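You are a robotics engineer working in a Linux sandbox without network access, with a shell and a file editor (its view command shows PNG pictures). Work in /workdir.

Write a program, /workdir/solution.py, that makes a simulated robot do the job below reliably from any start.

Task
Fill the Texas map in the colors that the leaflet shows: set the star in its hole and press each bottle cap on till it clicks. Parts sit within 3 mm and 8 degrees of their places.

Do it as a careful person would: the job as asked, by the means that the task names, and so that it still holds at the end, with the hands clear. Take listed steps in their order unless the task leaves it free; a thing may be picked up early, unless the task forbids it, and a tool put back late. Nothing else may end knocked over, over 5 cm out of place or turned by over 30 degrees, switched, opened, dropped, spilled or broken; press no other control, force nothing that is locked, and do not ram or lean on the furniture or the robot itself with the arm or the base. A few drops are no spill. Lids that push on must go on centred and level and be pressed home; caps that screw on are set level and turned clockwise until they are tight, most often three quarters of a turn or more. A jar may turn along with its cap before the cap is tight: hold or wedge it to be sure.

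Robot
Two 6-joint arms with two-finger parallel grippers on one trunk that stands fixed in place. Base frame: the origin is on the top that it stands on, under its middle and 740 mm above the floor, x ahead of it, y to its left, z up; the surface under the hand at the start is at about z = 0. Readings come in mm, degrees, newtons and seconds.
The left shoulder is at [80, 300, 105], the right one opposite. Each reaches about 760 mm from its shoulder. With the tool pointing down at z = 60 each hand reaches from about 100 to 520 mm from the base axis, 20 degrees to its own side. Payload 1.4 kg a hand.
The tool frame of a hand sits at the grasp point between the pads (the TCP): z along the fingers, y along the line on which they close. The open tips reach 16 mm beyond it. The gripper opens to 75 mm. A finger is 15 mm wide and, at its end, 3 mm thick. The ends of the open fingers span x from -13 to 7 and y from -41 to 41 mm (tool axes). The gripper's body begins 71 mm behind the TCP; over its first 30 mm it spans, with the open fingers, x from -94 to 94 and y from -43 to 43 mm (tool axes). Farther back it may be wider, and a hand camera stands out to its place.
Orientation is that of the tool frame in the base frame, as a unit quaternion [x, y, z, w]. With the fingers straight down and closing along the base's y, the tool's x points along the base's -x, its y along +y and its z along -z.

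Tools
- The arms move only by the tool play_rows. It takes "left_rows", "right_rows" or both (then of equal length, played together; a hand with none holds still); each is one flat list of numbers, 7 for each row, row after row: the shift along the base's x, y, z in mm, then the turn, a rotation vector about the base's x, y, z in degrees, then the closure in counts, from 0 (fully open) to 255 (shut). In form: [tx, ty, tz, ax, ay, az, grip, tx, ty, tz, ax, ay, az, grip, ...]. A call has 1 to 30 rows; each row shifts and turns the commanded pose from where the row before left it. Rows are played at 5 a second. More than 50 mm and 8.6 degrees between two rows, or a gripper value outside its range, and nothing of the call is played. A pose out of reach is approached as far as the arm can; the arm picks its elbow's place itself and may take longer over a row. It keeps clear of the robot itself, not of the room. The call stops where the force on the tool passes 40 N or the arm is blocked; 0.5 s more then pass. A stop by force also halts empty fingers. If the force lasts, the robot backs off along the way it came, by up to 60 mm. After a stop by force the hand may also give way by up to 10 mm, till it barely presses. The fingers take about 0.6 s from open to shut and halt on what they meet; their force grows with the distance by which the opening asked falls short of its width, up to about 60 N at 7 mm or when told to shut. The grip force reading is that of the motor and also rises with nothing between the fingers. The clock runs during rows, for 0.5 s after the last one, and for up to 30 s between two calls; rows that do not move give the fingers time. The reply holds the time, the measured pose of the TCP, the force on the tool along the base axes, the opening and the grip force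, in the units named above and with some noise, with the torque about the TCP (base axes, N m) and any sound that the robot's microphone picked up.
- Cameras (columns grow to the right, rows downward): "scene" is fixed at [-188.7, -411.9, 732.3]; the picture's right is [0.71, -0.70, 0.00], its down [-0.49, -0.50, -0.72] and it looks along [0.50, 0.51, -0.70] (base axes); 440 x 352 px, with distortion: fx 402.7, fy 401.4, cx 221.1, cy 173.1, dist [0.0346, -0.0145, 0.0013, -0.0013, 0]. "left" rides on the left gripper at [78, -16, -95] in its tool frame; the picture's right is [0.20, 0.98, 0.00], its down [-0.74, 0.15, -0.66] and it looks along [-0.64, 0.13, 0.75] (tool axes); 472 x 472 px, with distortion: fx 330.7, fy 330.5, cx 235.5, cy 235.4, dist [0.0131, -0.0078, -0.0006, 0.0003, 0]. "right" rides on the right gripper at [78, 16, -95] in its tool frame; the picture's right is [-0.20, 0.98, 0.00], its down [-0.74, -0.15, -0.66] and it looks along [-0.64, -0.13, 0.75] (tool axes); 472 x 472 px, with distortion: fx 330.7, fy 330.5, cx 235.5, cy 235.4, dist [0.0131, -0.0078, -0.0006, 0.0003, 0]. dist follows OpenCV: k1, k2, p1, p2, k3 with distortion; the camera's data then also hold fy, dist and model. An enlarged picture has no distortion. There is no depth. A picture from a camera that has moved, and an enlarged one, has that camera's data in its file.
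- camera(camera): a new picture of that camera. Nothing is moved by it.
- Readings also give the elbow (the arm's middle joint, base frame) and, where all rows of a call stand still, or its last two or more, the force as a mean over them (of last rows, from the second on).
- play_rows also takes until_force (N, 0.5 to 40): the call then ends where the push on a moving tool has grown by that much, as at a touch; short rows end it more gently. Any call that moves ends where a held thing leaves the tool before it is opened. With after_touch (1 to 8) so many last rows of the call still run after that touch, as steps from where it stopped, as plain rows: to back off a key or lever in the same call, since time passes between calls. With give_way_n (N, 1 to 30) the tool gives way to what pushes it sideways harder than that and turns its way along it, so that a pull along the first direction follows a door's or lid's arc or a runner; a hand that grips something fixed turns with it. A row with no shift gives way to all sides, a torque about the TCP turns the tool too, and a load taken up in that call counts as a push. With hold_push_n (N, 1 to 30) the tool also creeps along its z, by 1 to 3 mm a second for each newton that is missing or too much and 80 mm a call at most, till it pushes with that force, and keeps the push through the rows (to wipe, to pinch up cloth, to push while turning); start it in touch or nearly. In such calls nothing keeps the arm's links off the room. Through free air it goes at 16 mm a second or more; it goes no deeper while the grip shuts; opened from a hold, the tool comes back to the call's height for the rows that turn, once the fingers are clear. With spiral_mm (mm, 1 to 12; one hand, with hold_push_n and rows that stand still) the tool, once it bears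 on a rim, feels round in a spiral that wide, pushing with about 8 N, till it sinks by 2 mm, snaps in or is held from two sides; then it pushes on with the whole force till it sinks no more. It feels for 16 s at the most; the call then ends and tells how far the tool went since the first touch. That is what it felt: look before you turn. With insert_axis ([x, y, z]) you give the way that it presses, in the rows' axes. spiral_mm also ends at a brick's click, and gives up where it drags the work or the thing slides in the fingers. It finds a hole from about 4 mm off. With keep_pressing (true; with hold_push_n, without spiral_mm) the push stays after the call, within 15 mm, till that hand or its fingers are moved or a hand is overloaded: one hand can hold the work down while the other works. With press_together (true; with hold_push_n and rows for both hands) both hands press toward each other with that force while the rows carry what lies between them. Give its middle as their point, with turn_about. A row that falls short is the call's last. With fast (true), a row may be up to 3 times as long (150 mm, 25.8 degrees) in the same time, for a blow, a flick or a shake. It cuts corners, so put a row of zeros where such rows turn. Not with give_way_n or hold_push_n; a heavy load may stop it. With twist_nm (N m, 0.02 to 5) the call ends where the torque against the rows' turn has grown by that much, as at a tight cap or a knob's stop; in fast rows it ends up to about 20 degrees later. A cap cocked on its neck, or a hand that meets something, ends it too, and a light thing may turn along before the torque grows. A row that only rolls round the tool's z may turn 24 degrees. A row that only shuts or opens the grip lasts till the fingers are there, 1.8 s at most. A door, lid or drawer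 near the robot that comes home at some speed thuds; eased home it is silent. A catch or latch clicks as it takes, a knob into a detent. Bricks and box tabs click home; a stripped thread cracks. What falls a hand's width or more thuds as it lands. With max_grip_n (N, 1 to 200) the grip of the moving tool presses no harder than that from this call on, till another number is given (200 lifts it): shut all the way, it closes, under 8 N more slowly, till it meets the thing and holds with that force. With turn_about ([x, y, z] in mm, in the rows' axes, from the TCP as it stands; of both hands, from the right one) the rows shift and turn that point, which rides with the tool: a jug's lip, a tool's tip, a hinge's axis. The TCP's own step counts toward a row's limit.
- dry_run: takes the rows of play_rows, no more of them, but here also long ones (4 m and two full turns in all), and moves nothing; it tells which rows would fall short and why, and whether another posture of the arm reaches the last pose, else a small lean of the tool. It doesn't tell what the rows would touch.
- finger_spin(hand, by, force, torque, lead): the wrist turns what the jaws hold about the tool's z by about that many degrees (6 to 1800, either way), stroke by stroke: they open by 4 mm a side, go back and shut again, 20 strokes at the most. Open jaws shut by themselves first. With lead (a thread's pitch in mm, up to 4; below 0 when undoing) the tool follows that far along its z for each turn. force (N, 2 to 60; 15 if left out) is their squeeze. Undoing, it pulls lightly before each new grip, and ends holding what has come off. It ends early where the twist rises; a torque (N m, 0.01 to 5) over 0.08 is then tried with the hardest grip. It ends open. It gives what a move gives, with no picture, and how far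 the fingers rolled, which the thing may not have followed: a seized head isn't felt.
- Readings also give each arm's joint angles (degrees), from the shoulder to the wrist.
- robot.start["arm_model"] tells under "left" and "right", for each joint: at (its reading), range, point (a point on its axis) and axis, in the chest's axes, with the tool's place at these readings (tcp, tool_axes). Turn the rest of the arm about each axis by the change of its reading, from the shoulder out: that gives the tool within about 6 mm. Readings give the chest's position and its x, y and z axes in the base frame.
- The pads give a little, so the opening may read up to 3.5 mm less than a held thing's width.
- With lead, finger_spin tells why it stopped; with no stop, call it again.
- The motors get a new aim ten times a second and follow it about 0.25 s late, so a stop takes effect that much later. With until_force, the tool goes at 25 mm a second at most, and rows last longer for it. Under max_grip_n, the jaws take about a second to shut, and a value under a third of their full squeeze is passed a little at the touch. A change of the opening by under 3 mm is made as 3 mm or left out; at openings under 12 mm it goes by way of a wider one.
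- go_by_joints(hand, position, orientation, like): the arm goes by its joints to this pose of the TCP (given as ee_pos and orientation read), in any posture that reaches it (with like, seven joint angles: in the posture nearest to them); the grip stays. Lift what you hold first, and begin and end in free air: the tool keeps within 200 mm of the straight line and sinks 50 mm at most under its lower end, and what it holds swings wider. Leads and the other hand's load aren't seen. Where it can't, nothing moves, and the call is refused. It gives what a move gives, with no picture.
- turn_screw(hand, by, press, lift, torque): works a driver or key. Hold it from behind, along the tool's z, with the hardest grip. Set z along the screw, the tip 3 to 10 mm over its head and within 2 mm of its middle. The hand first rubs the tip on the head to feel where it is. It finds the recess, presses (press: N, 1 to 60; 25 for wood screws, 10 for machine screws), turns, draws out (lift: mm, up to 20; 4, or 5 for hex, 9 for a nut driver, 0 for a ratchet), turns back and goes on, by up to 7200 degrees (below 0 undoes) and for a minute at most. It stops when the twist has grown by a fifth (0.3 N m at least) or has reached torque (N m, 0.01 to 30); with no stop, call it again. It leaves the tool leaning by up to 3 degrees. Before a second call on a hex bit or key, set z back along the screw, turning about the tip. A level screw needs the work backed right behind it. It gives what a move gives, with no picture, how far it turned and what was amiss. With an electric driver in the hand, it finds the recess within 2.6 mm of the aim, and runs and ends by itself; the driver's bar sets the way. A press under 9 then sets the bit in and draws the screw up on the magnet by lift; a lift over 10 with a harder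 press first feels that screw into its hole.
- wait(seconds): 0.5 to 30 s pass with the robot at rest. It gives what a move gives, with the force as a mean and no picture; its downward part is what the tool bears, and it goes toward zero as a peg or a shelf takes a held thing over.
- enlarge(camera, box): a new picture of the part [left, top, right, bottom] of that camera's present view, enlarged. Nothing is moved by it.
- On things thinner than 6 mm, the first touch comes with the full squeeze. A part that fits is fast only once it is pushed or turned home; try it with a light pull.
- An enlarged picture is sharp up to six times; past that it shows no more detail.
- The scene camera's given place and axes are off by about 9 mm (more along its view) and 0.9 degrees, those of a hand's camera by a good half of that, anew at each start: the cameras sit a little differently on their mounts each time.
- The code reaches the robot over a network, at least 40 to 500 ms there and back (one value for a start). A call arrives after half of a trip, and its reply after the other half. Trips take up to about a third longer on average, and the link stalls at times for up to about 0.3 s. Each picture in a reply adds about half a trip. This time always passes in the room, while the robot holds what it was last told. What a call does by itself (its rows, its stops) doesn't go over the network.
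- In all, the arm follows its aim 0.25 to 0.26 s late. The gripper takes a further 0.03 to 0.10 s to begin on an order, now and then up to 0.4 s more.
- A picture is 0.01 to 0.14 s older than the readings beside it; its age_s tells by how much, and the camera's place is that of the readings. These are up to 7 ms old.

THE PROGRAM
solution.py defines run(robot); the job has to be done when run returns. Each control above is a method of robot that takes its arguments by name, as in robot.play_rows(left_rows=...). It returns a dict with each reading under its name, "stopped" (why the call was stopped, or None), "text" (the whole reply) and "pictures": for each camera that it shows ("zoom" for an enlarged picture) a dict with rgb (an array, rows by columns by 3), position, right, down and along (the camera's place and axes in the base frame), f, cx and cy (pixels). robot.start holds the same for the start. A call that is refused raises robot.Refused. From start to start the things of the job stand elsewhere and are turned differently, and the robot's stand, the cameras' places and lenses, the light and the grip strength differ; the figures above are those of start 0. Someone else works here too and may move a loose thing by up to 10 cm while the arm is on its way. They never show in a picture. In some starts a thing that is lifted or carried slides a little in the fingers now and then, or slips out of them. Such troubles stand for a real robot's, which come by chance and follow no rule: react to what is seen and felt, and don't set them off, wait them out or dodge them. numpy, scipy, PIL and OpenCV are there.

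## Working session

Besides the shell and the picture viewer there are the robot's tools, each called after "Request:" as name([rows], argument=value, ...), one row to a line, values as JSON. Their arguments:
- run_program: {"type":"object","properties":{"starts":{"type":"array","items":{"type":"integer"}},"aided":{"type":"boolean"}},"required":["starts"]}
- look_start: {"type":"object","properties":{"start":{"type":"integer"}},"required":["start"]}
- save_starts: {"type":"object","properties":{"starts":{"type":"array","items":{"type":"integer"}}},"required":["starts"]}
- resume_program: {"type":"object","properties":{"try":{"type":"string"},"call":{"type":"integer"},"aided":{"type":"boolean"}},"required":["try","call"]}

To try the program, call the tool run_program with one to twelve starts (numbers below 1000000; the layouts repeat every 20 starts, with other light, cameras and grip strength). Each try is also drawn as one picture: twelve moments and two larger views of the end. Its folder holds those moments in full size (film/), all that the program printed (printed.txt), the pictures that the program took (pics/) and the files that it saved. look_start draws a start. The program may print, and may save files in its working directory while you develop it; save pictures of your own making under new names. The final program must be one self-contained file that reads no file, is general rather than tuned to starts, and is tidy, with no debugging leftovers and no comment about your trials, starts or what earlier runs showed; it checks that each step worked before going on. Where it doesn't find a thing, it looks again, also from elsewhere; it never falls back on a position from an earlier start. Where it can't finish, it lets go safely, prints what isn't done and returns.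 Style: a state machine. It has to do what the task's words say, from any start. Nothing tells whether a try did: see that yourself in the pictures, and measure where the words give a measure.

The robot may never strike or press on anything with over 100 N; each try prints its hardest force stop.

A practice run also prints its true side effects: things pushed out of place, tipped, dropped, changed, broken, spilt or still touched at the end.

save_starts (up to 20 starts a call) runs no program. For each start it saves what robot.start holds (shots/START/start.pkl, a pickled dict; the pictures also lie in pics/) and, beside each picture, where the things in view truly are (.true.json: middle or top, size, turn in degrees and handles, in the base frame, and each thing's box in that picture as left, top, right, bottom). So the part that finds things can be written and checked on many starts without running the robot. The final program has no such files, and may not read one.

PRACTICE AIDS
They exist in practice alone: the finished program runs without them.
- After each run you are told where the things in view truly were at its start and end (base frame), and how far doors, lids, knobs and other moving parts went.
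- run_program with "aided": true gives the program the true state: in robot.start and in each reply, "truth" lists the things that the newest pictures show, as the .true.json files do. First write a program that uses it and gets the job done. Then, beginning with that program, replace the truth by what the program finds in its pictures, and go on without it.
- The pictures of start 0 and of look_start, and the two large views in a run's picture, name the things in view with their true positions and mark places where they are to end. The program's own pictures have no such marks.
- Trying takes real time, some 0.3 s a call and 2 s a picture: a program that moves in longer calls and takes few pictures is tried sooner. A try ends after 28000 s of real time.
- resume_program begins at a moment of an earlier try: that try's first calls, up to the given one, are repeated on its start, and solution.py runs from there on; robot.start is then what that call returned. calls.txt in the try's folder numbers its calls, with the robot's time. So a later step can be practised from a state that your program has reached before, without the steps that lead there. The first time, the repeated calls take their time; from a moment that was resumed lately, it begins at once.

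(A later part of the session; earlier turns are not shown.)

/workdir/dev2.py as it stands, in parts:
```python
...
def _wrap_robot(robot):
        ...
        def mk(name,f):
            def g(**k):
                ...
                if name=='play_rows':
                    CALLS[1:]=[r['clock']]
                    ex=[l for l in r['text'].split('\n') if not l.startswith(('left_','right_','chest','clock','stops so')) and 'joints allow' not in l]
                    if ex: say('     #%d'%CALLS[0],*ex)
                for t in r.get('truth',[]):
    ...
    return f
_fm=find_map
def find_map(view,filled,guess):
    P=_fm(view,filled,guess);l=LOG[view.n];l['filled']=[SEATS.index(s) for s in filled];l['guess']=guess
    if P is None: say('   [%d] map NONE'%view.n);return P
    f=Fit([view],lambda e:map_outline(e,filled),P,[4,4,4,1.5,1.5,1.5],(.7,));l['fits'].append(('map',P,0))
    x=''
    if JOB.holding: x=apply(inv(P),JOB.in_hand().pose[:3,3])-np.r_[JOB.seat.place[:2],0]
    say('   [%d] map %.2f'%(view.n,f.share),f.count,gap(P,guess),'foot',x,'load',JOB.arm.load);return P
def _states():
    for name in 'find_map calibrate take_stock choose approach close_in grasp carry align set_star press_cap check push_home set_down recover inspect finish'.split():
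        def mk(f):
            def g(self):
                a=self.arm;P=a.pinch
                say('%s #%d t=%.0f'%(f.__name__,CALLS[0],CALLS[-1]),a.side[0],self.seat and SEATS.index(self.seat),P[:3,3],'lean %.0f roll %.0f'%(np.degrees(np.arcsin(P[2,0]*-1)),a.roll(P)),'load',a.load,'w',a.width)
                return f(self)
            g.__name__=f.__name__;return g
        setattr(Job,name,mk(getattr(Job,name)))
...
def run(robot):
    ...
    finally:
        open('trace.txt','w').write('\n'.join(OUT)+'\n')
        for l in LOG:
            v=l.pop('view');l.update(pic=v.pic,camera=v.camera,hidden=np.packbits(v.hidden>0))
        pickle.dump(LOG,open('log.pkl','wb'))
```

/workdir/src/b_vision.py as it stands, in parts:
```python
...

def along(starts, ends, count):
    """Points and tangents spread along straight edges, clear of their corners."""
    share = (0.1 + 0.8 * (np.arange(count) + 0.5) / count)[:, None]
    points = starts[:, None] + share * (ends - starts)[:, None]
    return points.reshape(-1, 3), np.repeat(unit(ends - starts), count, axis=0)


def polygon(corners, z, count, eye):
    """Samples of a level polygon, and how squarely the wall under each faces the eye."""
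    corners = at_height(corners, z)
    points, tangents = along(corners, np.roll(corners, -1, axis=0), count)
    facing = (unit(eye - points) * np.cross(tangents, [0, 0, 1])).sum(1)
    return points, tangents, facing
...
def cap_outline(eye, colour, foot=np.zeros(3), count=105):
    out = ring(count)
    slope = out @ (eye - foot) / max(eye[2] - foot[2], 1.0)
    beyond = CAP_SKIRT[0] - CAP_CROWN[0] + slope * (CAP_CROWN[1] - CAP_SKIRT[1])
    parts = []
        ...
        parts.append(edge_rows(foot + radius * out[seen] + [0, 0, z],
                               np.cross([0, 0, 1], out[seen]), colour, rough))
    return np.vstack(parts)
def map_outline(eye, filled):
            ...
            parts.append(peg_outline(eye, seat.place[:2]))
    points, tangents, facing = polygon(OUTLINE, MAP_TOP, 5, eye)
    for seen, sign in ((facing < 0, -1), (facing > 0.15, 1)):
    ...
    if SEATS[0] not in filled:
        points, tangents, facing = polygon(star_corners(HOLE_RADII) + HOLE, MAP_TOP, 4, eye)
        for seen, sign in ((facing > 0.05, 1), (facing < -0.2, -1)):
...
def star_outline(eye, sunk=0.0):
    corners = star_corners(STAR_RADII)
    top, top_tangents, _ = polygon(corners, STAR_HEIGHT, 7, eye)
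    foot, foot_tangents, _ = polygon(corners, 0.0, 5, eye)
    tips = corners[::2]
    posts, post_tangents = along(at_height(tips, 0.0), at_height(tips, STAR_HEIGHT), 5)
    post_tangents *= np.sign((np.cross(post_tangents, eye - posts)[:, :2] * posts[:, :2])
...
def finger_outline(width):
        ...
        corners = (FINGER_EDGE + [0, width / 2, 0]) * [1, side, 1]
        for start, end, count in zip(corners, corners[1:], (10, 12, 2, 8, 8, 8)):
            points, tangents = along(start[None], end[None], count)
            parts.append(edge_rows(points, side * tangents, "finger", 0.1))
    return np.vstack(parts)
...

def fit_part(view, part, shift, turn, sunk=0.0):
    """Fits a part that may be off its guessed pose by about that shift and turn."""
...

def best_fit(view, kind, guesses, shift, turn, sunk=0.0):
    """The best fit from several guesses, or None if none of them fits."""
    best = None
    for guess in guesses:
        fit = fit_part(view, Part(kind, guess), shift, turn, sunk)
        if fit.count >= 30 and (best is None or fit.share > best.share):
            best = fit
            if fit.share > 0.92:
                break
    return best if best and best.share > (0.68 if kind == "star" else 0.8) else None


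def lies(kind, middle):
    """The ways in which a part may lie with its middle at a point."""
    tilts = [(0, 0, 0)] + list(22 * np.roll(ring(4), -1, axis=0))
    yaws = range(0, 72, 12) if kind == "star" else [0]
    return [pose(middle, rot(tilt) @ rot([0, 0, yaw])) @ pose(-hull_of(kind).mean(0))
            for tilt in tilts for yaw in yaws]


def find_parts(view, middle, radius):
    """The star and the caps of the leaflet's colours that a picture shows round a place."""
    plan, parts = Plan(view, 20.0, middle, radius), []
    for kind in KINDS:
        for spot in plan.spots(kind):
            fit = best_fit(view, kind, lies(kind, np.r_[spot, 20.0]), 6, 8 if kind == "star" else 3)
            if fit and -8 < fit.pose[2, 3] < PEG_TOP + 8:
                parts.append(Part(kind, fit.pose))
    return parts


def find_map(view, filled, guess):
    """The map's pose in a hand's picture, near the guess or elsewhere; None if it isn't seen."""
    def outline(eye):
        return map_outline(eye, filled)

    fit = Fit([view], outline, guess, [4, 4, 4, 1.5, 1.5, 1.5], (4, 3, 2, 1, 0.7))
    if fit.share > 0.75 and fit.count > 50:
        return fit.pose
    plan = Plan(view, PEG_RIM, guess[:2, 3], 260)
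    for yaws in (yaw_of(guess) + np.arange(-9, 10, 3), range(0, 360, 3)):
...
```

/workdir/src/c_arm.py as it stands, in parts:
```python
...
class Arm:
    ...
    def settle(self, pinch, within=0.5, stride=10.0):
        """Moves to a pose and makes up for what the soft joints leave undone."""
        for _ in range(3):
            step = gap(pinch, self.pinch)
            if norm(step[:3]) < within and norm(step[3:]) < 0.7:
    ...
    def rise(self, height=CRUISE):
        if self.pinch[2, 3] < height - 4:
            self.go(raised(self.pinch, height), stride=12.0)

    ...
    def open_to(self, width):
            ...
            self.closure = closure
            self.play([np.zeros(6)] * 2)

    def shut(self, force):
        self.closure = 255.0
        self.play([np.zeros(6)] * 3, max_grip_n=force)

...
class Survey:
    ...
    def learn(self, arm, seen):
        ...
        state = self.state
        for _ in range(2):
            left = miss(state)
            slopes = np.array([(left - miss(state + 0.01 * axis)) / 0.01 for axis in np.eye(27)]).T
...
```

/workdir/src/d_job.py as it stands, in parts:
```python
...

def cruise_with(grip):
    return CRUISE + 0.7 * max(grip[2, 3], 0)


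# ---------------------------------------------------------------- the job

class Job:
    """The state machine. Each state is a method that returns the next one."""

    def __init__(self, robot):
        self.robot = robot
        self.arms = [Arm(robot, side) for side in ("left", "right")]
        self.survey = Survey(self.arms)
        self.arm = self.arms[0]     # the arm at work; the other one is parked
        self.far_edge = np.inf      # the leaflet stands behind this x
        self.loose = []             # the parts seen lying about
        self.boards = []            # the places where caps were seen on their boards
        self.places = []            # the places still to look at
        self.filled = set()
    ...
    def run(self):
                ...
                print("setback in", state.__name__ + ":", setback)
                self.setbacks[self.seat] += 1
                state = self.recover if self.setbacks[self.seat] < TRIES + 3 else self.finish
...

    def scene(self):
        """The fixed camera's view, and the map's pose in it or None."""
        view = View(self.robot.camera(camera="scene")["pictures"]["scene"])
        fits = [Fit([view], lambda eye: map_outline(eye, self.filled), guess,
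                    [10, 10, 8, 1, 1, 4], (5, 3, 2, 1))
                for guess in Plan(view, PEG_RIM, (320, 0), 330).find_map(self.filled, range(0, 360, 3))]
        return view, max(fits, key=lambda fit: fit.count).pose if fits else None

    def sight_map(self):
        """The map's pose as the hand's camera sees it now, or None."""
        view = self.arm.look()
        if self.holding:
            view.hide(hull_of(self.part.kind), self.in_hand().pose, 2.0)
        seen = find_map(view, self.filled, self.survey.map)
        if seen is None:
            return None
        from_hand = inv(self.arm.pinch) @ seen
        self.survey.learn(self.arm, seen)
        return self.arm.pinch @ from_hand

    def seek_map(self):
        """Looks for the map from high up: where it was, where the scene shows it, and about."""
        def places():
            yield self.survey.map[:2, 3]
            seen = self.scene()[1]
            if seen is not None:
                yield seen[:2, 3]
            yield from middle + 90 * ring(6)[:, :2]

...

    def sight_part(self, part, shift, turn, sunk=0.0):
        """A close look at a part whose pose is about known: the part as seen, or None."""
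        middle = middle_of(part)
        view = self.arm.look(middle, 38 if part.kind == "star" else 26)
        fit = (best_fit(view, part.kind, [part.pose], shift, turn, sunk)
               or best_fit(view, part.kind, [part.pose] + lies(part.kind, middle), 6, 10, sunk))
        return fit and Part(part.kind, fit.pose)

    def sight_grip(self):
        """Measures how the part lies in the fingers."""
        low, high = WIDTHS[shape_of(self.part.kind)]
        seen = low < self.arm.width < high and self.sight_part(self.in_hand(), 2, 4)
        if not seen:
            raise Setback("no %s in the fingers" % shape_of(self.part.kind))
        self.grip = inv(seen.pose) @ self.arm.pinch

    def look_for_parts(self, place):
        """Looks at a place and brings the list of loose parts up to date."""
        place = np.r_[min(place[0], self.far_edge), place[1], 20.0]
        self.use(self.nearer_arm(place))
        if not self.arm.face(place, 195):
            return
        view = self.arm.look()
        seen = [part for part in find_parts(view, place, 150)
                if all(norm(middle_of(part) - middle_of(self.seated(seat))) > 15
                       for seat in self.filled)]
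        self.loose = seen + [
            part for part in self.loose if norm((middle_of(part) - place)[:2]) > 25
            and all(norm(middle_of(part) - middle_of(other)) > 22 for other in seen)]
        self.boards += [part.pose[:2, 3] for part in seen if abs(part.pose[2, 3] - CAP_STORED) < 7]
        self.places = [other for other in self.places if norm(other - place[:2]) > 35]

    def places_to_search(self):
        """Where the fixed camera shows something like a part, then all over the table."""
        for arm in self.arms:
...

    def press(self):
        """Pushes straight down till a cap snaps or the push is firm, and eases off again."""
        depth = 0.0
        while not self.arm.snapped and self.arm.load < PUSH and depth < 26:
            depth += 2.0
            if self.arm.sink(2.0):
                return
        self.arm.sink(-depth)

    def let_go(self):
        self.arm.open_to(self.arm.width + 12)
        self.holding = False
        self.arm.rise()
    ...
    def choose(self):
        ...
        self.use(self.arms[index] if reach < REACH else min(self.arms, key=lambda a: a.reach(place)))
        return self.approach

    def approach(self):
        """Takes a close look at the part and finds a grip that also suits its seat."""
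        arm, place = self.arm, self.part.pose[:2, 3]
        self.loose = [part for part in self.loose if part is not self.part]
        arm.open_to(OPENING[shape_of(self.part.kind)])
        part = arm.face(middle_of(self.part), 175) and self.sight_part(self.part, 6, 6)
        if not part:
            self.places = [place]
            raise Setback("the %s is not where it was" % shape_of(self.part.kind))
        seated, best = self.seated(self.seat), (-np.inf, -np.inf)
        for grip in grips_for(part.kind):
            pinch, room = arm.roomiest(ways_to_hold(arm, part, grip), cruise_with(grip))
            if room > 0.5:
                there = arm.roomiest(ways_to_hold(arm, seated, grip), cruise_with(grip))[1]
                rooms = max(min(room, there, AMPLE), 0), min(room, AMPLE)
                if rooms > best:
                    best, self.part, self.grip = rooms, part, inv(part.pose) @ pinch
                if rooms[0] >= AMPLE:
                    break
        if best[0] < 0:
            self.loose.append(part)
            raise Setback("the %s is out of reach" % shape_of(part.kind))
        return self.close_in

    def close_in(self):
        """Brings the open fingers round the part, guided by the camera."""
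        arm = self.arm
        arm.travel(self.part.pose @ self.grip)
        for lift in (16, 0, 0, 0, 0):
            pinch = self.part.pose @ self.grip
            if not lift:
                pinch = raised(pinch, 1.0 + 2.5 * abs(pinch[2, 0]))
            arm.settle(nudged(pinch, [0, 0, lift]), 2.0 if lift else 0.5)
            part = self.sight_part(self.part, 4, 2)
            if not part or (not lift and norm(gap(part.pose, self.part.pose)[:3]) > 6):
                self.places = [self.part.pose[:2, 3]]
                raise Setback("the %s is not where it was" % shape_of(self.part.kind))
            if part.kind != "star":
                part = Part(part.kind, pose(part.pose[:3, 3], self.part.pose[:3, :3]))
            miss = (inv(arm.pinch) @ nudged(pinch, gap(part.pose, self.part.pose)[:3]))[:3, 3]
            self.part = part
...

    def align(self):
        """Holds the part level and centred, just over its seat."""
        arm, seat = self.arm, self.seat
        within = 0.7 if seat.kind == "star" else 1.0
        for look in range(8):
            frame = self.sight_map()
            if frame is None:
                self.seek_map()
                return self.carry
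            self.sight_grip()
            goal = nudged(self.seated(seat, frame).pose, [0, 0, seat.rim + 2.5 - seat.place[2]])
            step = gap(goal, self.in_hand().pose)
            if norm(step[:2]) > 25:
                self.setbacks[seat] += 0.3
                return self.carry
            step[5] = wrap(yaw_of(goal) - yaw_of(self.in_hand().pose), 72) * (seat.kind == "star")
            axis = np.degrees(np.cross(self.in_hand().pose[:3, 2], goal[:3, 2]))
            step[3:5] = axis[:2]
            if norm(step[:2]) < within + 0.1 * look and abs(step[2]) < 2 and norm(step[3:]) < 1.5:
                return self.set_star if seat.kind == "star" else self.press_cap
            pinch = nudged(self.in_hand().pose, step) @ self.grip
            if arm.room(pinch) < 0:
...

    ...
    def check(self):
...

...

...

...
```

View /workdir/v/a.png

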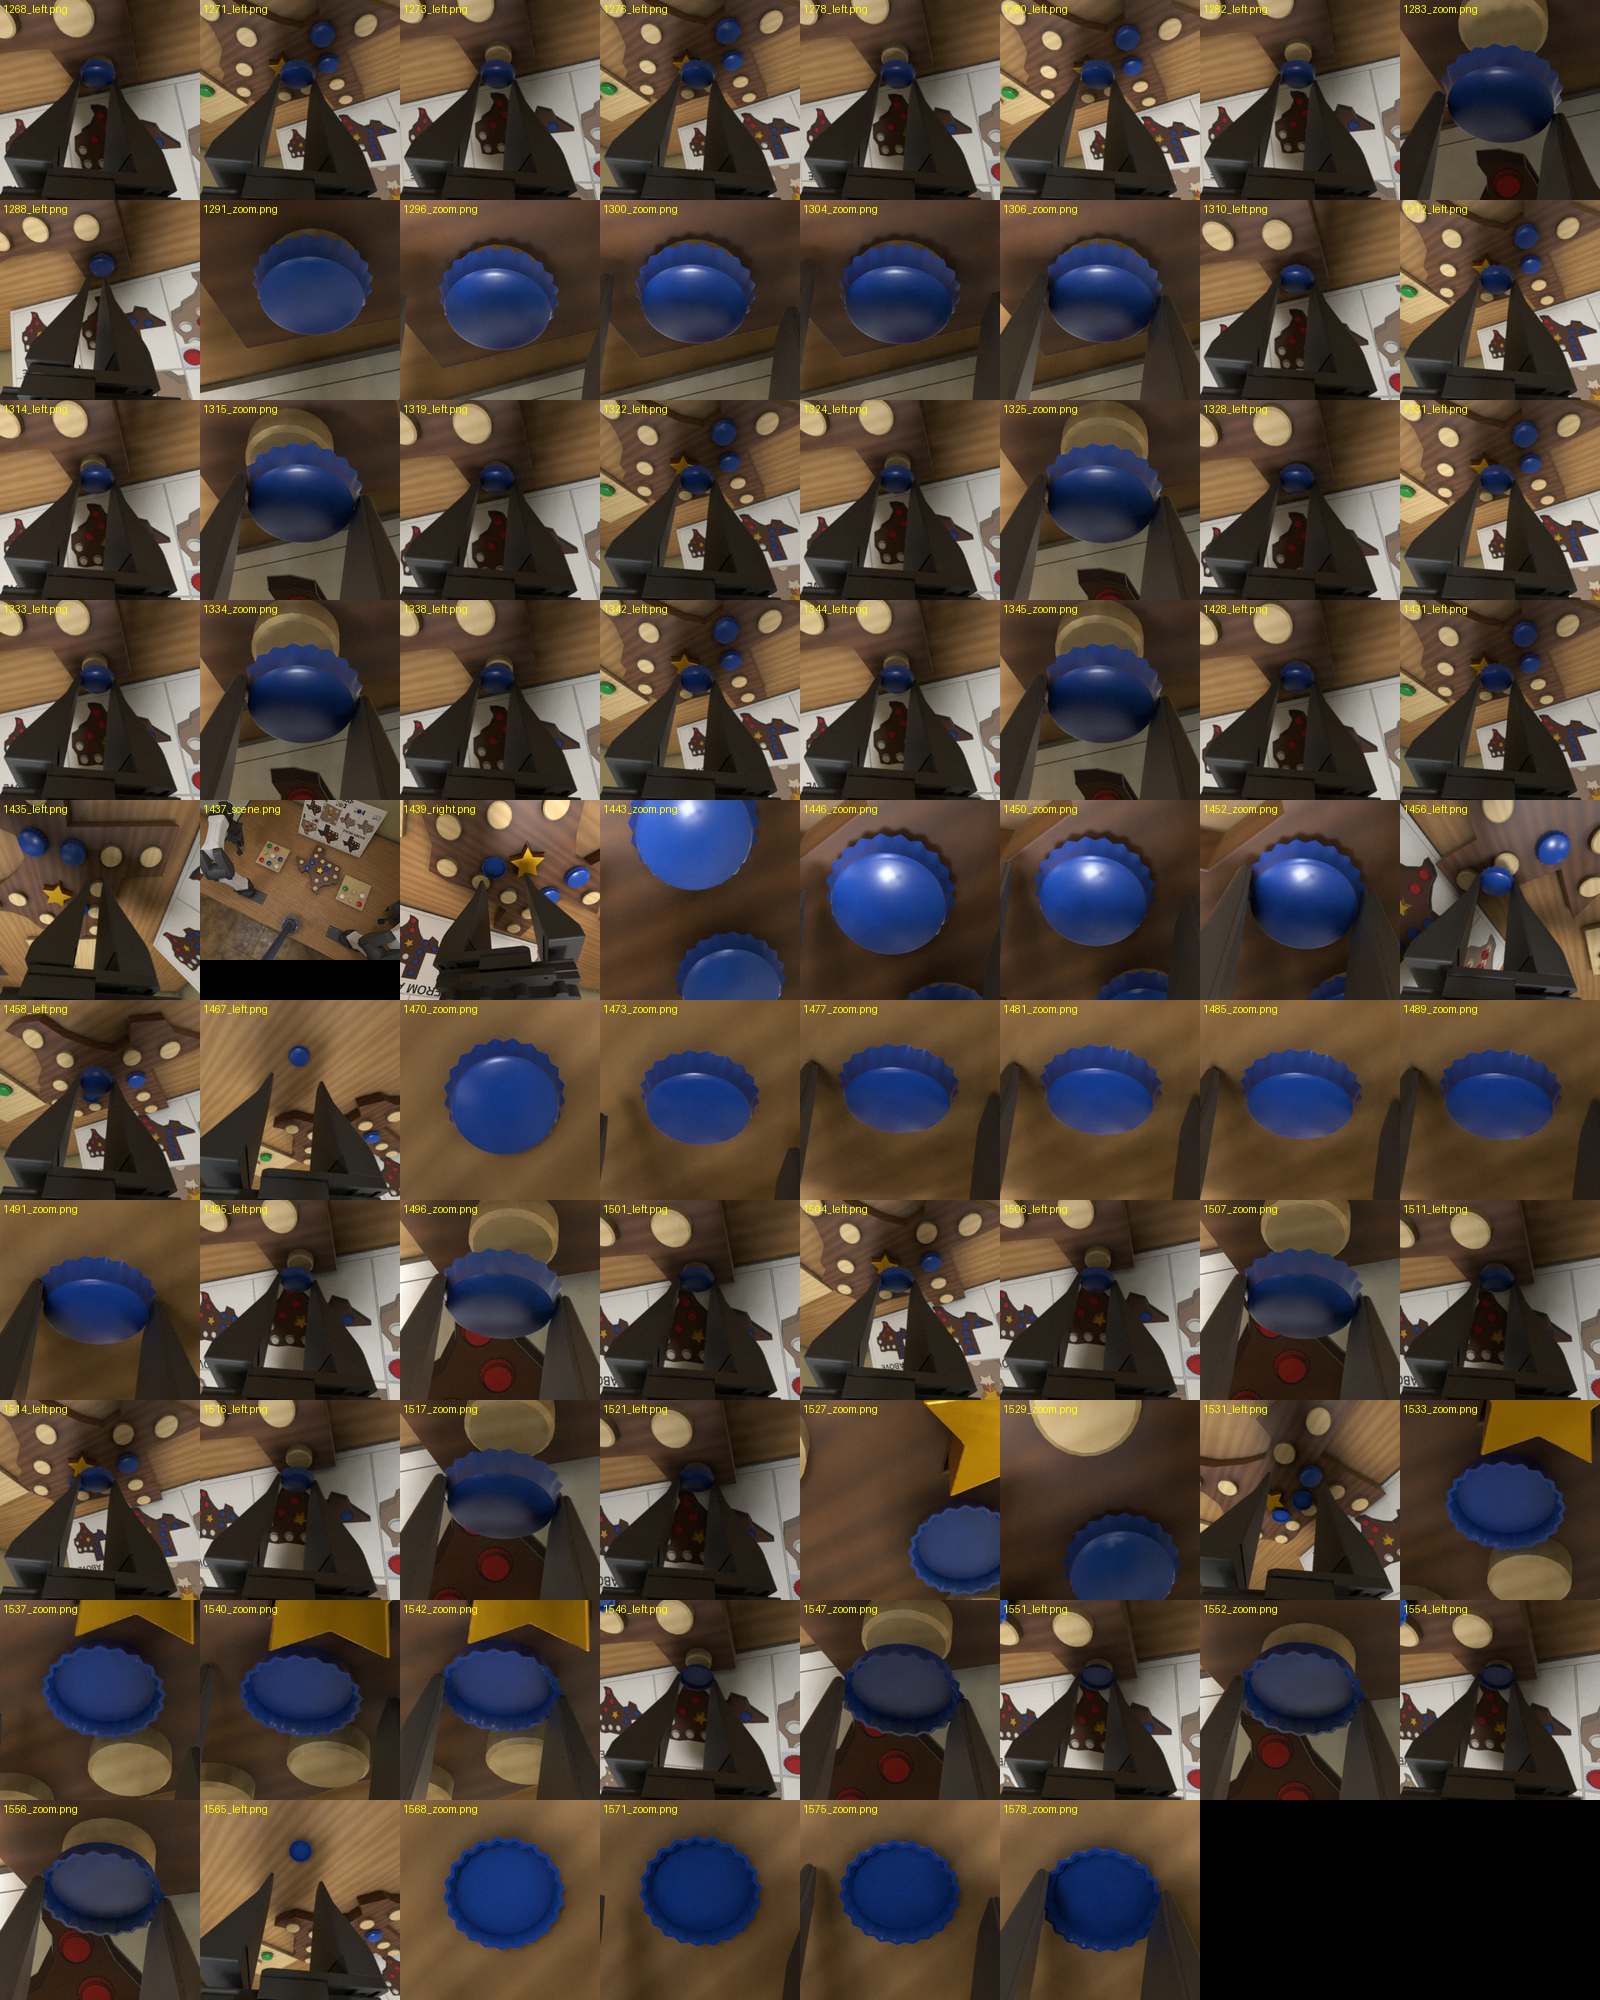

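```bash
cd /workdir && python3 - <<'E'
s=open('src/b_vision.py').read()
s=s.replace('''def polygon(corners, z, count, eye):
    """Samples of a level polygon, and how squarely the wall under each faces the eye."""
    corners = at_height(corners, z)
    points, tangents = along(corners, np.roll(corners, -1, axis=0), count)
''','''def polygon(corners, z, spacing, eye):
    """Samples of a level polygon, and how squarely the wall under each faces the eye."""
    corners = at_height(corners, z)
    points, tangents = along(corners, np.roll(corners, -1, axis=0), spacing)
''')
s=s.replace('''def along(starts, ends, count):
    """Points and tangents spread along straight edges, clear of their corners."""
    share = (0.1 + 0.8 * (np.arange(count) + 0.5) / count)[:, None]
    points = starts[:, None] + share * (ends - starts)[:, None]
    return points.reshape(-1, 3), np.repeat(unit(ends - starts), count, axis=0)
''','''def along(starts, ends, spacing):
    """Points and tangents spread along straight edges, clear of their corners."""
    counts = np.ceil(norm(ends - starts) / spacing).astype(int)
    edge = np.repeat(np.arange(len(starts)), counts)
    share = (np.arange(len(edge)) - (counts.cumsum() - counts)[edge] + 0.5) / counts[edge]
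    runs = (ends - starts)[edge]
    return starts[edge] + (0.08 + 0.84 * share[:, None]) * runs, unit(runs)
''')
s=s.replace('polygon(OUTLINE, MAP_TOP, 5, eye)','polygon(OUTLINE, MAP_TOP, 5.5, eye)').replace('HOLE, MAP_TOP, 4, eye)','HOLE, MAP_TOP, 4.0, eye)')
s=s.replace('polygon(corners, STAR_HEIGHT, 7, eye)','polygon(corners, STAR_HEIGHT, 2.1, eye)').replace('polygon(corners, 0.0, 5, eye)','polygon(corners, 0.0, 3.0, eye)').replace('at_height(tips, STAR_HEIGHT), 5)','at_height(tips, STAR_HEIGHT), 4.0)')
s=s.replace('''        for start, end, count in zip(corners, corners[1:], (10, 12, 2, 8, 8, 8)):
            points, tangents = along(start[None], end[None], count)
''','''        for start, end, spacing in zip(corners, corners[1:], (4.3, 2.3, 1.5, 1.4, 1.7, 3.3)):
            points, tangents = along(start[None], end[None], spacing)
''')
s=s.replace('''    slope = out @ (eye - foot) / max(eye[2] - foot[2], 1.0)
    beyond''','''    side = 1 if eye[2] > foot[2] else -1
    slope = side * out @ (eye - foot) / max(abs(eye[2] - foot[2]), 1.0)
    beyond''').replace('''                               np.cross([0, 0, 1], out[seen]), colour, rough))''','''                               np.cross([0, 0, side], out[seen]), colour, rough))''')
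a=s.index('def fit_part(')
s=s[:a]+'''def best_fit(view, kind, guesses, shift, turn, sunk=0.0):
    """The best fit of a part from guesses that are off by about that shift and turn, or None."""
    def outline(eye):
        return star_outline(eye, sunk) if kind == "star" else cap_outline(eye, kind)

    reaches = [reach for reach in (6, 4.5, 3) if reach <= shift] + [2, 1.2, 0.8]
    best = None
    for guess in guesses:
        fit = Fit([view], outline, guess, [shift] * 3 + [turn] * 3, reaches)
        if fit.count >= 30 and (best is None or fit.share > best.share):
            best = fit
            if fit.share > 0.93:
                break
    return best if best and best.share > (0.68 if kind == "star" else 0.8) else None


def lies(kind, middle):
    """The ways in which a part may lie with its middle at a point."""
    spins = [[0, 0, yaw] for yaw in range(0, 72, 12)] if kind == "star" else [[0, 0, 0], [180, 0, 0]]
    tilts = [(0, 0, 0), *(22 * np.roll(ring(4), -1, axis=0))]
    return [pose(middle, rot(tilt) @ rot(spin)) @ pose(-hull_of(kind).mean(0))
            for tilt in tilts for spin in spins]


def find_parts(view, middle, radius):
    """The star and the caps of the leaflet's colours that a picture shows round a place."""
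    plan, parts = Plan(view, 20.0, middle, radius), []
    for kind in KINDS:
        for spot in plan.spots(kind):
            fit = best_fit(view, kind, lies(kind, np.r_[spot, 20.0]), 8, 8 if kind == "star" else 3)
            if fit and -8 < fit.pose[2, 3] < PEG_TOP + 12:
                parts.append(Part(kind, fit.pose))
    return parts


def fit_map(view, filled, guess, leeway, reaches):
    return Fit([view], lambda eye: map_outline(eye, filled), guess, leeway, reaches)


def find_map(view, filled, guess):
    """The map's fit in a hand's picture, near the guess or elsewhere; None if it isn't seen."""
    fit = fit_map(view, filled, guess, [2, 2, 2, 0.5, 0.5, 0.5], (4, 3, 2, 1, 0.7))
    if fit.share > 0.7 and fit.count > 20:
        return fit
    plan = Plan(view, PEG_RIM, guess[:2, 3], 260)
    for yaws in (yaw_of(guess) + np.arange(-9, 10, 3), range(0, 360, 3)):
        for candidate in plan.find_map(filled, yaws):
            fit = fit_map(view, filled, candidate, [15, 15, 15, 4, 4, 4], (6, 5, 4, 3, 2, 1, 0.7))
            if fit.share > 0.75 and fit.count > 130:
                return fit
    return None

'''
open('src/b_vision.py','w').write(s)

s=open('src/c_arm.py').read()
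s=s.replace('''        for _ in range(3):
            step = gap(pinch, self.pinch)''','''        for _ in range(2):
            step = gap(pinch, self.pinch)''')
s=s.replace('''            self.go(raised(self.pinch, height), stride=12.0)''','''            self.go(nudged(self.pinch, [0, 0, 4]), raised(self.pinch, height), stride=12.0)''')
s=s.replace('''            self.play([np.zeros(6)] * 2)''','''            self.play([np.zeros(6)])''').replace("self.play([np.zeros(6)] * 3, max_grip_n=force)","self.play([np.zeros(6)] * 2, max_grip_n=force)")
open('src/c_arm.py','w').write(s)

s=open('src/d_job.py').read()
def swap(name,new,nxt):
    global s
    a=s.index('    def %s('%name);b=s.index('    def %s('%nxt,a+10)
    s=s[:a]+new+s[b:]
swap('scene','''    def scene(self):
        """The fixed camera's view, and the map's pose in it or None."""
        view = View(self.robot.camera(camera="scene")["pictures"]["scene"])
        guesses = Plan(view, PEG_RIM, (320, 0), 330).find_map(self.filled, range(0, 360, 3))
        fits = [fit_map(view, self.filled, guess, [10, 10, 8, 1, 1, 4], (5, 3, 2, 1))
                for guess in guesses]
        return view, max(fits, key=lambda fit: fit.count).pose if fits else None

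    def sight_map(self):
        """The map's pose as the hand's camera sees it now, or None."""
        view = self.arm.look()
        if self.holding:
            view.hide(hull_of(self.part.kind), self.in_hand().pose, 2.0)
        fit = find_map(view, self.filled, self.survey.map)
        if fit is None:
            return None
        from_hand = inv(self.arm.pinch) @ fit.pose
        if fit.count > 100:
            self.survey.learn(self.arm, fit.pose)
        return self.arm.pinch @ from_hand

    def need_map(self):
        frame = self.sight_map()
        if frame is None:
            raise Setback("the map is not where it was")
        return frame

''','seek_map')
swap('sight_part','''    def sight_part(self, part, shift, turn, sunk=0.0):
        """A close look at a part whose pose is about known: the part as seen, or None."""
        middle = middle_of(part)
        view = self.arm.look(middle, 38 if part.kind == "star" else 26)
        fit = best_fit(view, part.kind, [part.pose], shift, turn, sunk)
        if not fit or fit.share < (0.75 if part.kind == "star" else 0.93):
            other = best_fit(view, part.kind, [part.pose] + lies(part.kind, middle), 6, 10, sunk)
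            if other and (not fit or other.share > fit.share + 0.05):
                fit = other
        return fit and Part(part.kind, fit.pose)

    def sight_loose(self):
        """A close look at the part that is to be taken, which must still lie where it did."""
        part = self.sight_part(self.part, 5, 3)
        if not part or any(norm((middle_of(part) - middle_of(self.seated(seat)))[:2]) < 12
                           for seat in self.filled):
            self.places = [self.part.pose[:2, 3]]
            raise Setback("the %s is not where it was" % shape_of(self.part.kind))
        if part.kind == "star":
            return part
        axis = part.pose[:3, 2]
        turn = np.cross([0, 0, np.sign(axis[2])], axis) if abs(axis[2]) < 0.994 else np.zeros(3)
        flip = np.eye(3) if axis[2] > 0 else DOWN
        return Part(part.kind, pose(part.pose[:3, 3], rot(np.degrees(turn)) @ flip))

''','sight_grip')
swap('look_for_parts','''    def look_for_parts(self, place):
        """Looks at a place and brings the list of loose parts up to date."""
        place = np.r_[min(place[0], self.far_edge), place[1], 20.0]
        self.use(self.nearer_arm(place))
        self.arm.open_to(75)
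        if not self.arm.face(place, 195):
            return
        view = self.arm.look()
        for seat in self.filled:
            view.hide(hull_of(seat.kind), self.seated(seat).pose)
        seen = find_parts(view, place, 150)
        self.loose = seen + [
            part for part in self.loose if norm((middle_of(part) - place)[:2]) > 25
            and all(norm(middle_of(part) - middle_of(other)) > 25 for other in seen)]
        self.boards += [part.pose[:2, 3] for part in seen if abs(part.pose[2, 3] - CAP_STORED) < 7]
        self.places = [other for other in self.places if norm(other - place[:2]) > 35]

''','places_to_search')
swap('press','''    def press(self):
        """Pushes straight down till a cap snaps or the push is firm, and eases off again."""
        depth = 0.0
        while not self.arm.snapped and self.arm.load < PUSH and depth < 26:
            step = 5.0 if self.arm.load < 5 else 2.5
            depth += step
            if self.arm.sink(step):
                return
        self.arm.sink(-depth)

''','let_go')
swap('approach','''    def approach(self):
        """Finds a grip that suits both the part and its seat, and looks at the part from over it."""
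        arm = self.arm
        self.loose = [part for part in self.loose if part is not self.part]
        arm.open_to(OPENING[shape_of(self.part.kind)])
        for _ in range(3):
            self.grip = plan_grip(arm, self.part, self.seated(self.seat))
            if self.grip is None:
                arm.face(middle_of(self.part), 175)
            else:
                arm.travel(self.part.pose @ self.grip, max(CRUISE, self.part.pose[2, 3] + 35))
            planned, self.part = self.part, self.sight_loose()
            change = gap(self.part.pose, planned.pose)
            if self.grip is not None and norm(change[:3]) < 15 and norm(change[3:]) < 8:
                return self.close_in
        self.loose.append(self.part)
        raise Setback("there is no grip for the %s" % shape_of(self.part.kind))

    def close_in(self):
        """Brings the open fingers round the part, guided by the camera."""
        arm = self.arm

        def target():
            pinch = self.part.pose @ self.grip
            return raised(pinch, 1.0 + 2.5 * abs(pinch[2, 0]))

        arm.go(nudged(target(), [0, 0, 16]), nudged(target(), [0, 0, 2]), stride=10.0)
        for _ in range(4):
            self.part = self.sight_loose()
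            miss = (inv(arm.pinch) @ target())[:3, 3]
            if (np.abs(miss) < [1.5, 1.5, 0.8]).all():
                break
            if norm(miss) > 9:
                self.loose.append(self.part)
                raise Setback("the %s has moved" % shape_of(self.part.kind))
            arm.settle(target())
        return self.grasp

    def grasp(self):
        arm = self.arm
        arm.shut(SQUEEZE)
        self.holding, self.grip = True, inv(self.part.pose) @ arm.pinch
        if not self.grips_part():
            raise Setback("the fingers missed the %s" % shape_of(self.part.kind))
        return self.carry

''','carry')
swap('align','''    def align(self):
        """Holds the part level and centred, just over its seat."""
        arm, seat = self.arm, self.seat
        within = 0.7 if seat.kind == "star" else 1.0
        for look in range(7):
            frame = self.need_map()
            self.sight_grip()
            held = self.in_hand().pose
            goal = nudged(self.seated(seat, frame).pose, [0, 0, seat.rim + 2.5 - seat.place[2]])
            step = np.r_[goal[:3, 3] - held[:3, 3], np.degrees(np.cross(held[:3, 2], goal[:3, 2]))]
            step[5] = wrap(yaw_of(goal) - yaw_of(held), 72) if seat.kind == "star" else 0.0
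            if norm(step[:2]) > 25 or held[2, 2] < 0.7:
                raise Setback("the %s is not over its seat" % shape_of(seat.kind))
            if norm(step[:2]) < within + 0.1 * look and abs(step[2]) < 2 and norm(step[3:]) < 2:
                return self.set_star if seat.kind == "star" else self.press_cap
            pinch = nudged(held, step) @ self.grip
            if arm.room(pinch) < 0:
                return self.set_down
            arm.settle(pinch, 0.4)
        raise Setback("the %s does not come to rest over its seat" % shape_of(seat.kind))

    def depth_in_seat(self):
        """How far the held part's foot is under the rim of its seat."""
        foot = apply(inv(self.need_map()), self.in_hand().pose[:3, 3])
        return self.seat.rim - foot[2] if norm(foot[:2] - self.seat.place[:2]) < 2.5 else 0.0

''','set_star')
s=s.replace('''        part = self.sight_part(seated, 2, 4, 8.5) if seat.kind != "star" else None
        if seat.kind == "star":
            part = self.sight_part(seated, 2, 4, 8.5)
''','''        part = self.sight_part(seated._replace(pose=pose(seated.pose[:3, 3], self.part.pose[:3, :3])),
                               2, 4, MAP_TOP + 1.5 - HOLE_FLOOR)
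''')
s=s.replace('''        self.arm.open_to(self.arm.width + 12)
''','''        self.part = self.in_hand()
        self.arm.open_to(self.arm.width + 12)
''')
swap('sight_grip','''    def grips_part(self):
        low, high = WIDTHS[shape_of(self.part.kind)]
        return low < self.arm.width < high

    def sight_grip(self):
        """Measures how the part lies in the fingers."""
        seen = self.grips_part() and self.sight_part(self.in_hand(), 2, 4)
        if not seen:
            raise Setback("no %s is seen in the fingers" % shape_of(self.part.kind))
        self.grip = inv(seen.pose) @ self.arm.pinch

''','look_for_parts')
swap('recover','''    def recover(self):
        """Gets the hand clear after a setback, and takes the job up from there."""
        arm = self.arm
        if self.holding and self.grips_part():
            arm.rise(cruise_with(self.grip))
            if self.setbacks[self.seat] > 2:
                return self.set_down
            self.seek_map()
            return self.carry
        if self.holding:
            self.places = [arm.pinch[:2, 3]]
            self.let_go()
        arm.rise()
        if self.far_edge == np.inf:
            return self.find_map if self.setbacks[None] < 3 else self.finish
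        return self.take_stock

''','inspect')
s=s.replace('''        pinch = pose(top, arm.pinch[:3, :3])
        arm.settle(pinch @ pose([-5 * np.clip(4 * pinch[2, 0], -1, 1) * -1, 0, 0]))
''','''        pinch = pose(top, arm.pinch[:3, :3])
        arm.settle(pinch @ pose([np.clip(40 * pinch[2, 0], -4, 4), 0, 0]))
''')
s=s.replace('''def cruise_with(grip):
    return CRUISE + 0.7 * max(grip[2, 3], 0)
''','''def cruise_with(grip):
    return CRUISE + 0.7 * max(grip[2, 3], 0)


def plan_grip(arm, part, seated):
    """A grip with which the arm can take the part, and if possible seat it; else None."""
    best, most = None, (-1, 0)
    for grip in grips_for(part.kind):
        pinch, room = arm.roomiest(ways_to_hold(arm, part, grip), cruise_with(grip))
        if room > 0.5:
            there = arm.roomiest(ways_to_hold(arm, seated, grip), cruise_with(grip))[1]
            rooms = np.clip(min(room, there), 0, AMPLE), min(room, AMPLE)
            if rooms > most:
                best, most = inv(part.pose) @ pinch, rooms
            if rooms[0] == AMPLE:
                break
    return best
''')
s=s.replace("self.setbacks[self.seat] += 0.5","self.setbacks[self.seat] += 1")
open('src/d_job.py','w').write(s)

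s=open('dev2.py').read()
a=s.index('_fm=find_map');b=s.index('def _states')
s=s[:a]+'''_fm=find_map
def find_map(view,filled,guess):
    f=_fm(view,filled,guess);l=LOG[view.n];l['filled']=[SEATS.index(s) for s in filled];l['guess']=guess
    if f is None:
        g=fit_map(view,filled,guess,[2,2,2,.5,.5,.5],(4,3,2,1,.7));say('   [%d] map NONE %.2f'%(view.n,g.share),g.count);l['fits'].append(('map',g.pose,0));return f
    P=f.pose;l['fits'].append(('map',P,0));x=''
    if JOB.holding: x=apply(inv(P),JOB.in_hand().pose[:3,3])-np.r_[JOB.seat.place[:2],0]
    say('   [%d] map %.2f'%(view.n,f.share),f.count,gap(P,guess),'foot',x,'load',JOB.arm.load);return f
LIMIT=900
class Abort(Exception): pass
'''+s[b:]
s=s.replace("                    CALLS[1:]=[r['clock']]\n","                    CALLS[1:]=[r['clock']]\n                    if r['clock']>LIMIT or time.time()-T0>2700: raise Abort()\n").replace("LOG=[];","T0=time.time();LOG=[];")
s=s.replace("                return f(self)\n","                open('trace.txt','w').write('\\n'.join(OUT)+'\\n')\n                return f(self)\n")
s=s.replace("t=%.0f'%(f.__name__,CALLS[0],CALLS[-1])","t=%.0f cpu=%.0f'%(f.__name__,CALLS[0],CALLS[-1],time.process_time())")
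open('dev2.py','w').write(s)
E
sed -i 's/^from lib import \*/from lib import */' t9.py; cat > t9b.py <<'E'
from lib import *
class R: pass
for s in range(20):
    r=R();r.start=pickle.load(open(f'shots/{s}/start.pkl','rb'));o=[]
    for side in('left','right'):
        a=Arm(r,side);m=a.mount.copy();o+=[a.find_fingers(r.start['pictures'][side]),gap(a.mount,m)[:3].round(1)]
    v=View(r.start['pictures']['scene']);t=time.time()
    fs=[fit_map(v,set(),g,[10,10,8,1,1,4],(5,3,2,1)) for g in Plan(v,PEG_RIM,(320,0),330).find_map(set(),range(0,360,3))]
    f=max(fs,key=lambda f:f.count);T=[t for t in truth(s) if 'texas' in t['name']][0]
    print(s,*o,[round(f.share,2) for f in fs],f.pose[:2,3]-T['centre'][:2],round(wrap(yaw_of(f.pose)-T['yaw'])),round(time.time()-t,2))
E
python3 t9b.py; ./build.sh dev2.py
```

```text
0 True [-4.3 -5.3 -0.3] True [ 3.1  7.3 -2.6] [np.float64(0.95), np.float64(0.34), np.float64(0.39)] [13.76 -7.42] 0 0.22
1 True [-2.1 -1.8 -4.6] True [ 5.7 -4.6 -2.7] [np.float64(0.73), np.float64(0.37), np.float64(0.29)] [ 5.59 -1.94] 1 0.21
2 True [-6.   5.4  4.5] True [  5.   -4.2 -12.3] [np.float64(0.97), np.float64(0.37), np.float64(0.35)] [ -0.35 -14.66] -1 0.16
3 True [-5.1  1.9  5.8] True [ 4.4  4.1 -3.4] [np.float64(0.96), np.float64(0.36), np.float64(0.38)] [15.46  0.13] 0 0.16
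4 True [0.4 3.6 1.7] True [ 1.7  2.5 -2. ] [np.float64(0.95), np.float64(0.33), np.float64(0.28)] [-0.17  1.74] 0 0.19
5 True [-8.5 -4.7  7. ] True [ 8.  -0.8 -0.3] [np.float64(0.93), np.float64(0.38), np.float64(0.28)] [25.88 -8.53] 1 0.19
6 True [2.  4.1 3.8] True [-0.6 -6.2  4. ] [np.float64(0.94), np.float64(0.3), np.float64(0.27)] [ 5.   -0.05] -1 0.22
7 True [-1.8 -1.   4.9] True [ 3.6 -2.   0.6] [np.float64(0.82), np.float64(0.35), np.float64(0.28)] [ 21.37 -20.34] 0 0.21
8 True [2.8 3.5 4. ] True [ 5.7  4.6 -0.1] [np.float64(0.97), np.float64(0.4), np.float64(0.35)] [ 0.19 -4.97] 0 0.24
9 True [ 5.6  0.4 -1.6] True [-2.  -4.4  3. ] [np.float64(0.57), np.float64(0.34), np.float64(0.24)] [11.21 -2.72] 1 0.16
10 True [-2.1 -1.1 -1.4] True [ 1.5 -7.7  4.2] [np.float64(0.96), np.float64(0.32), np.float64(0.33)] [ 9.82 -5.97] 0 0.2
11 True [ 6.1 -3.5 -3.3] True [-7.   0.1  9.3] [np.float64(0.76), np.float64(0.28), np.float64(0.31)] [-0.14 24.  ] 0 0.18
12 True [ 2.6  3.  -1.5] True [-1.2 -0.5  4.4] [np.float64(0.93), np.float64(0.33), np.float64(0.32)] [1.5  1.79] 0 0.22
13 True [-1.7  2.   0.3] True [  2.1 -10.7  -5.3] [np.float64(0.92), np.float64(0.27), np.float64(0.27)] [-12.27   0.7 ] 0 0.21
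14 True [-0.   1.  -2.7] True [ 0.  -1.1 -1. ] [np.float64(0.49), np.float64(0.37)] [ 10.97 -29.05] 0 0.16
15 True [ -0.6 -11.5   7.5] True [-1.2  4.5 -4.8] [np.float64(0.96), np.float64(0.36), np.float64(0.3)] [-8.97 -4.67] 1 0.16
16 True [ 2.   2.3 -2.1] True [-0.9  0.9  2.4] [np.float64(0.89), np.float64(0.33), np.float64(0.28)] [-7.47 12.03] 1 0.15
17 True [2.3 1.5 5.8] True [ 0.4 -3.6  1.4] [np.float64(0.96), np.float64(0.37), np.float64(0.28)] [-0.26 -5.96] 1 0.19
18 True [3.7 5.2 0.4] True [2.3 1.3 1.9] [np.float64(0.94), np.float64(0.34), np.float64(0.29)] [0.52 3.47] 1 0.17
19 True [ 0.1 -2.3 -4.3] True [ 4.7 -0.6 -5.1] [np.float64(0.97), np.float64(0.37), np.float64(0.3)] [-18.72  -5.97] 0 0.18
```

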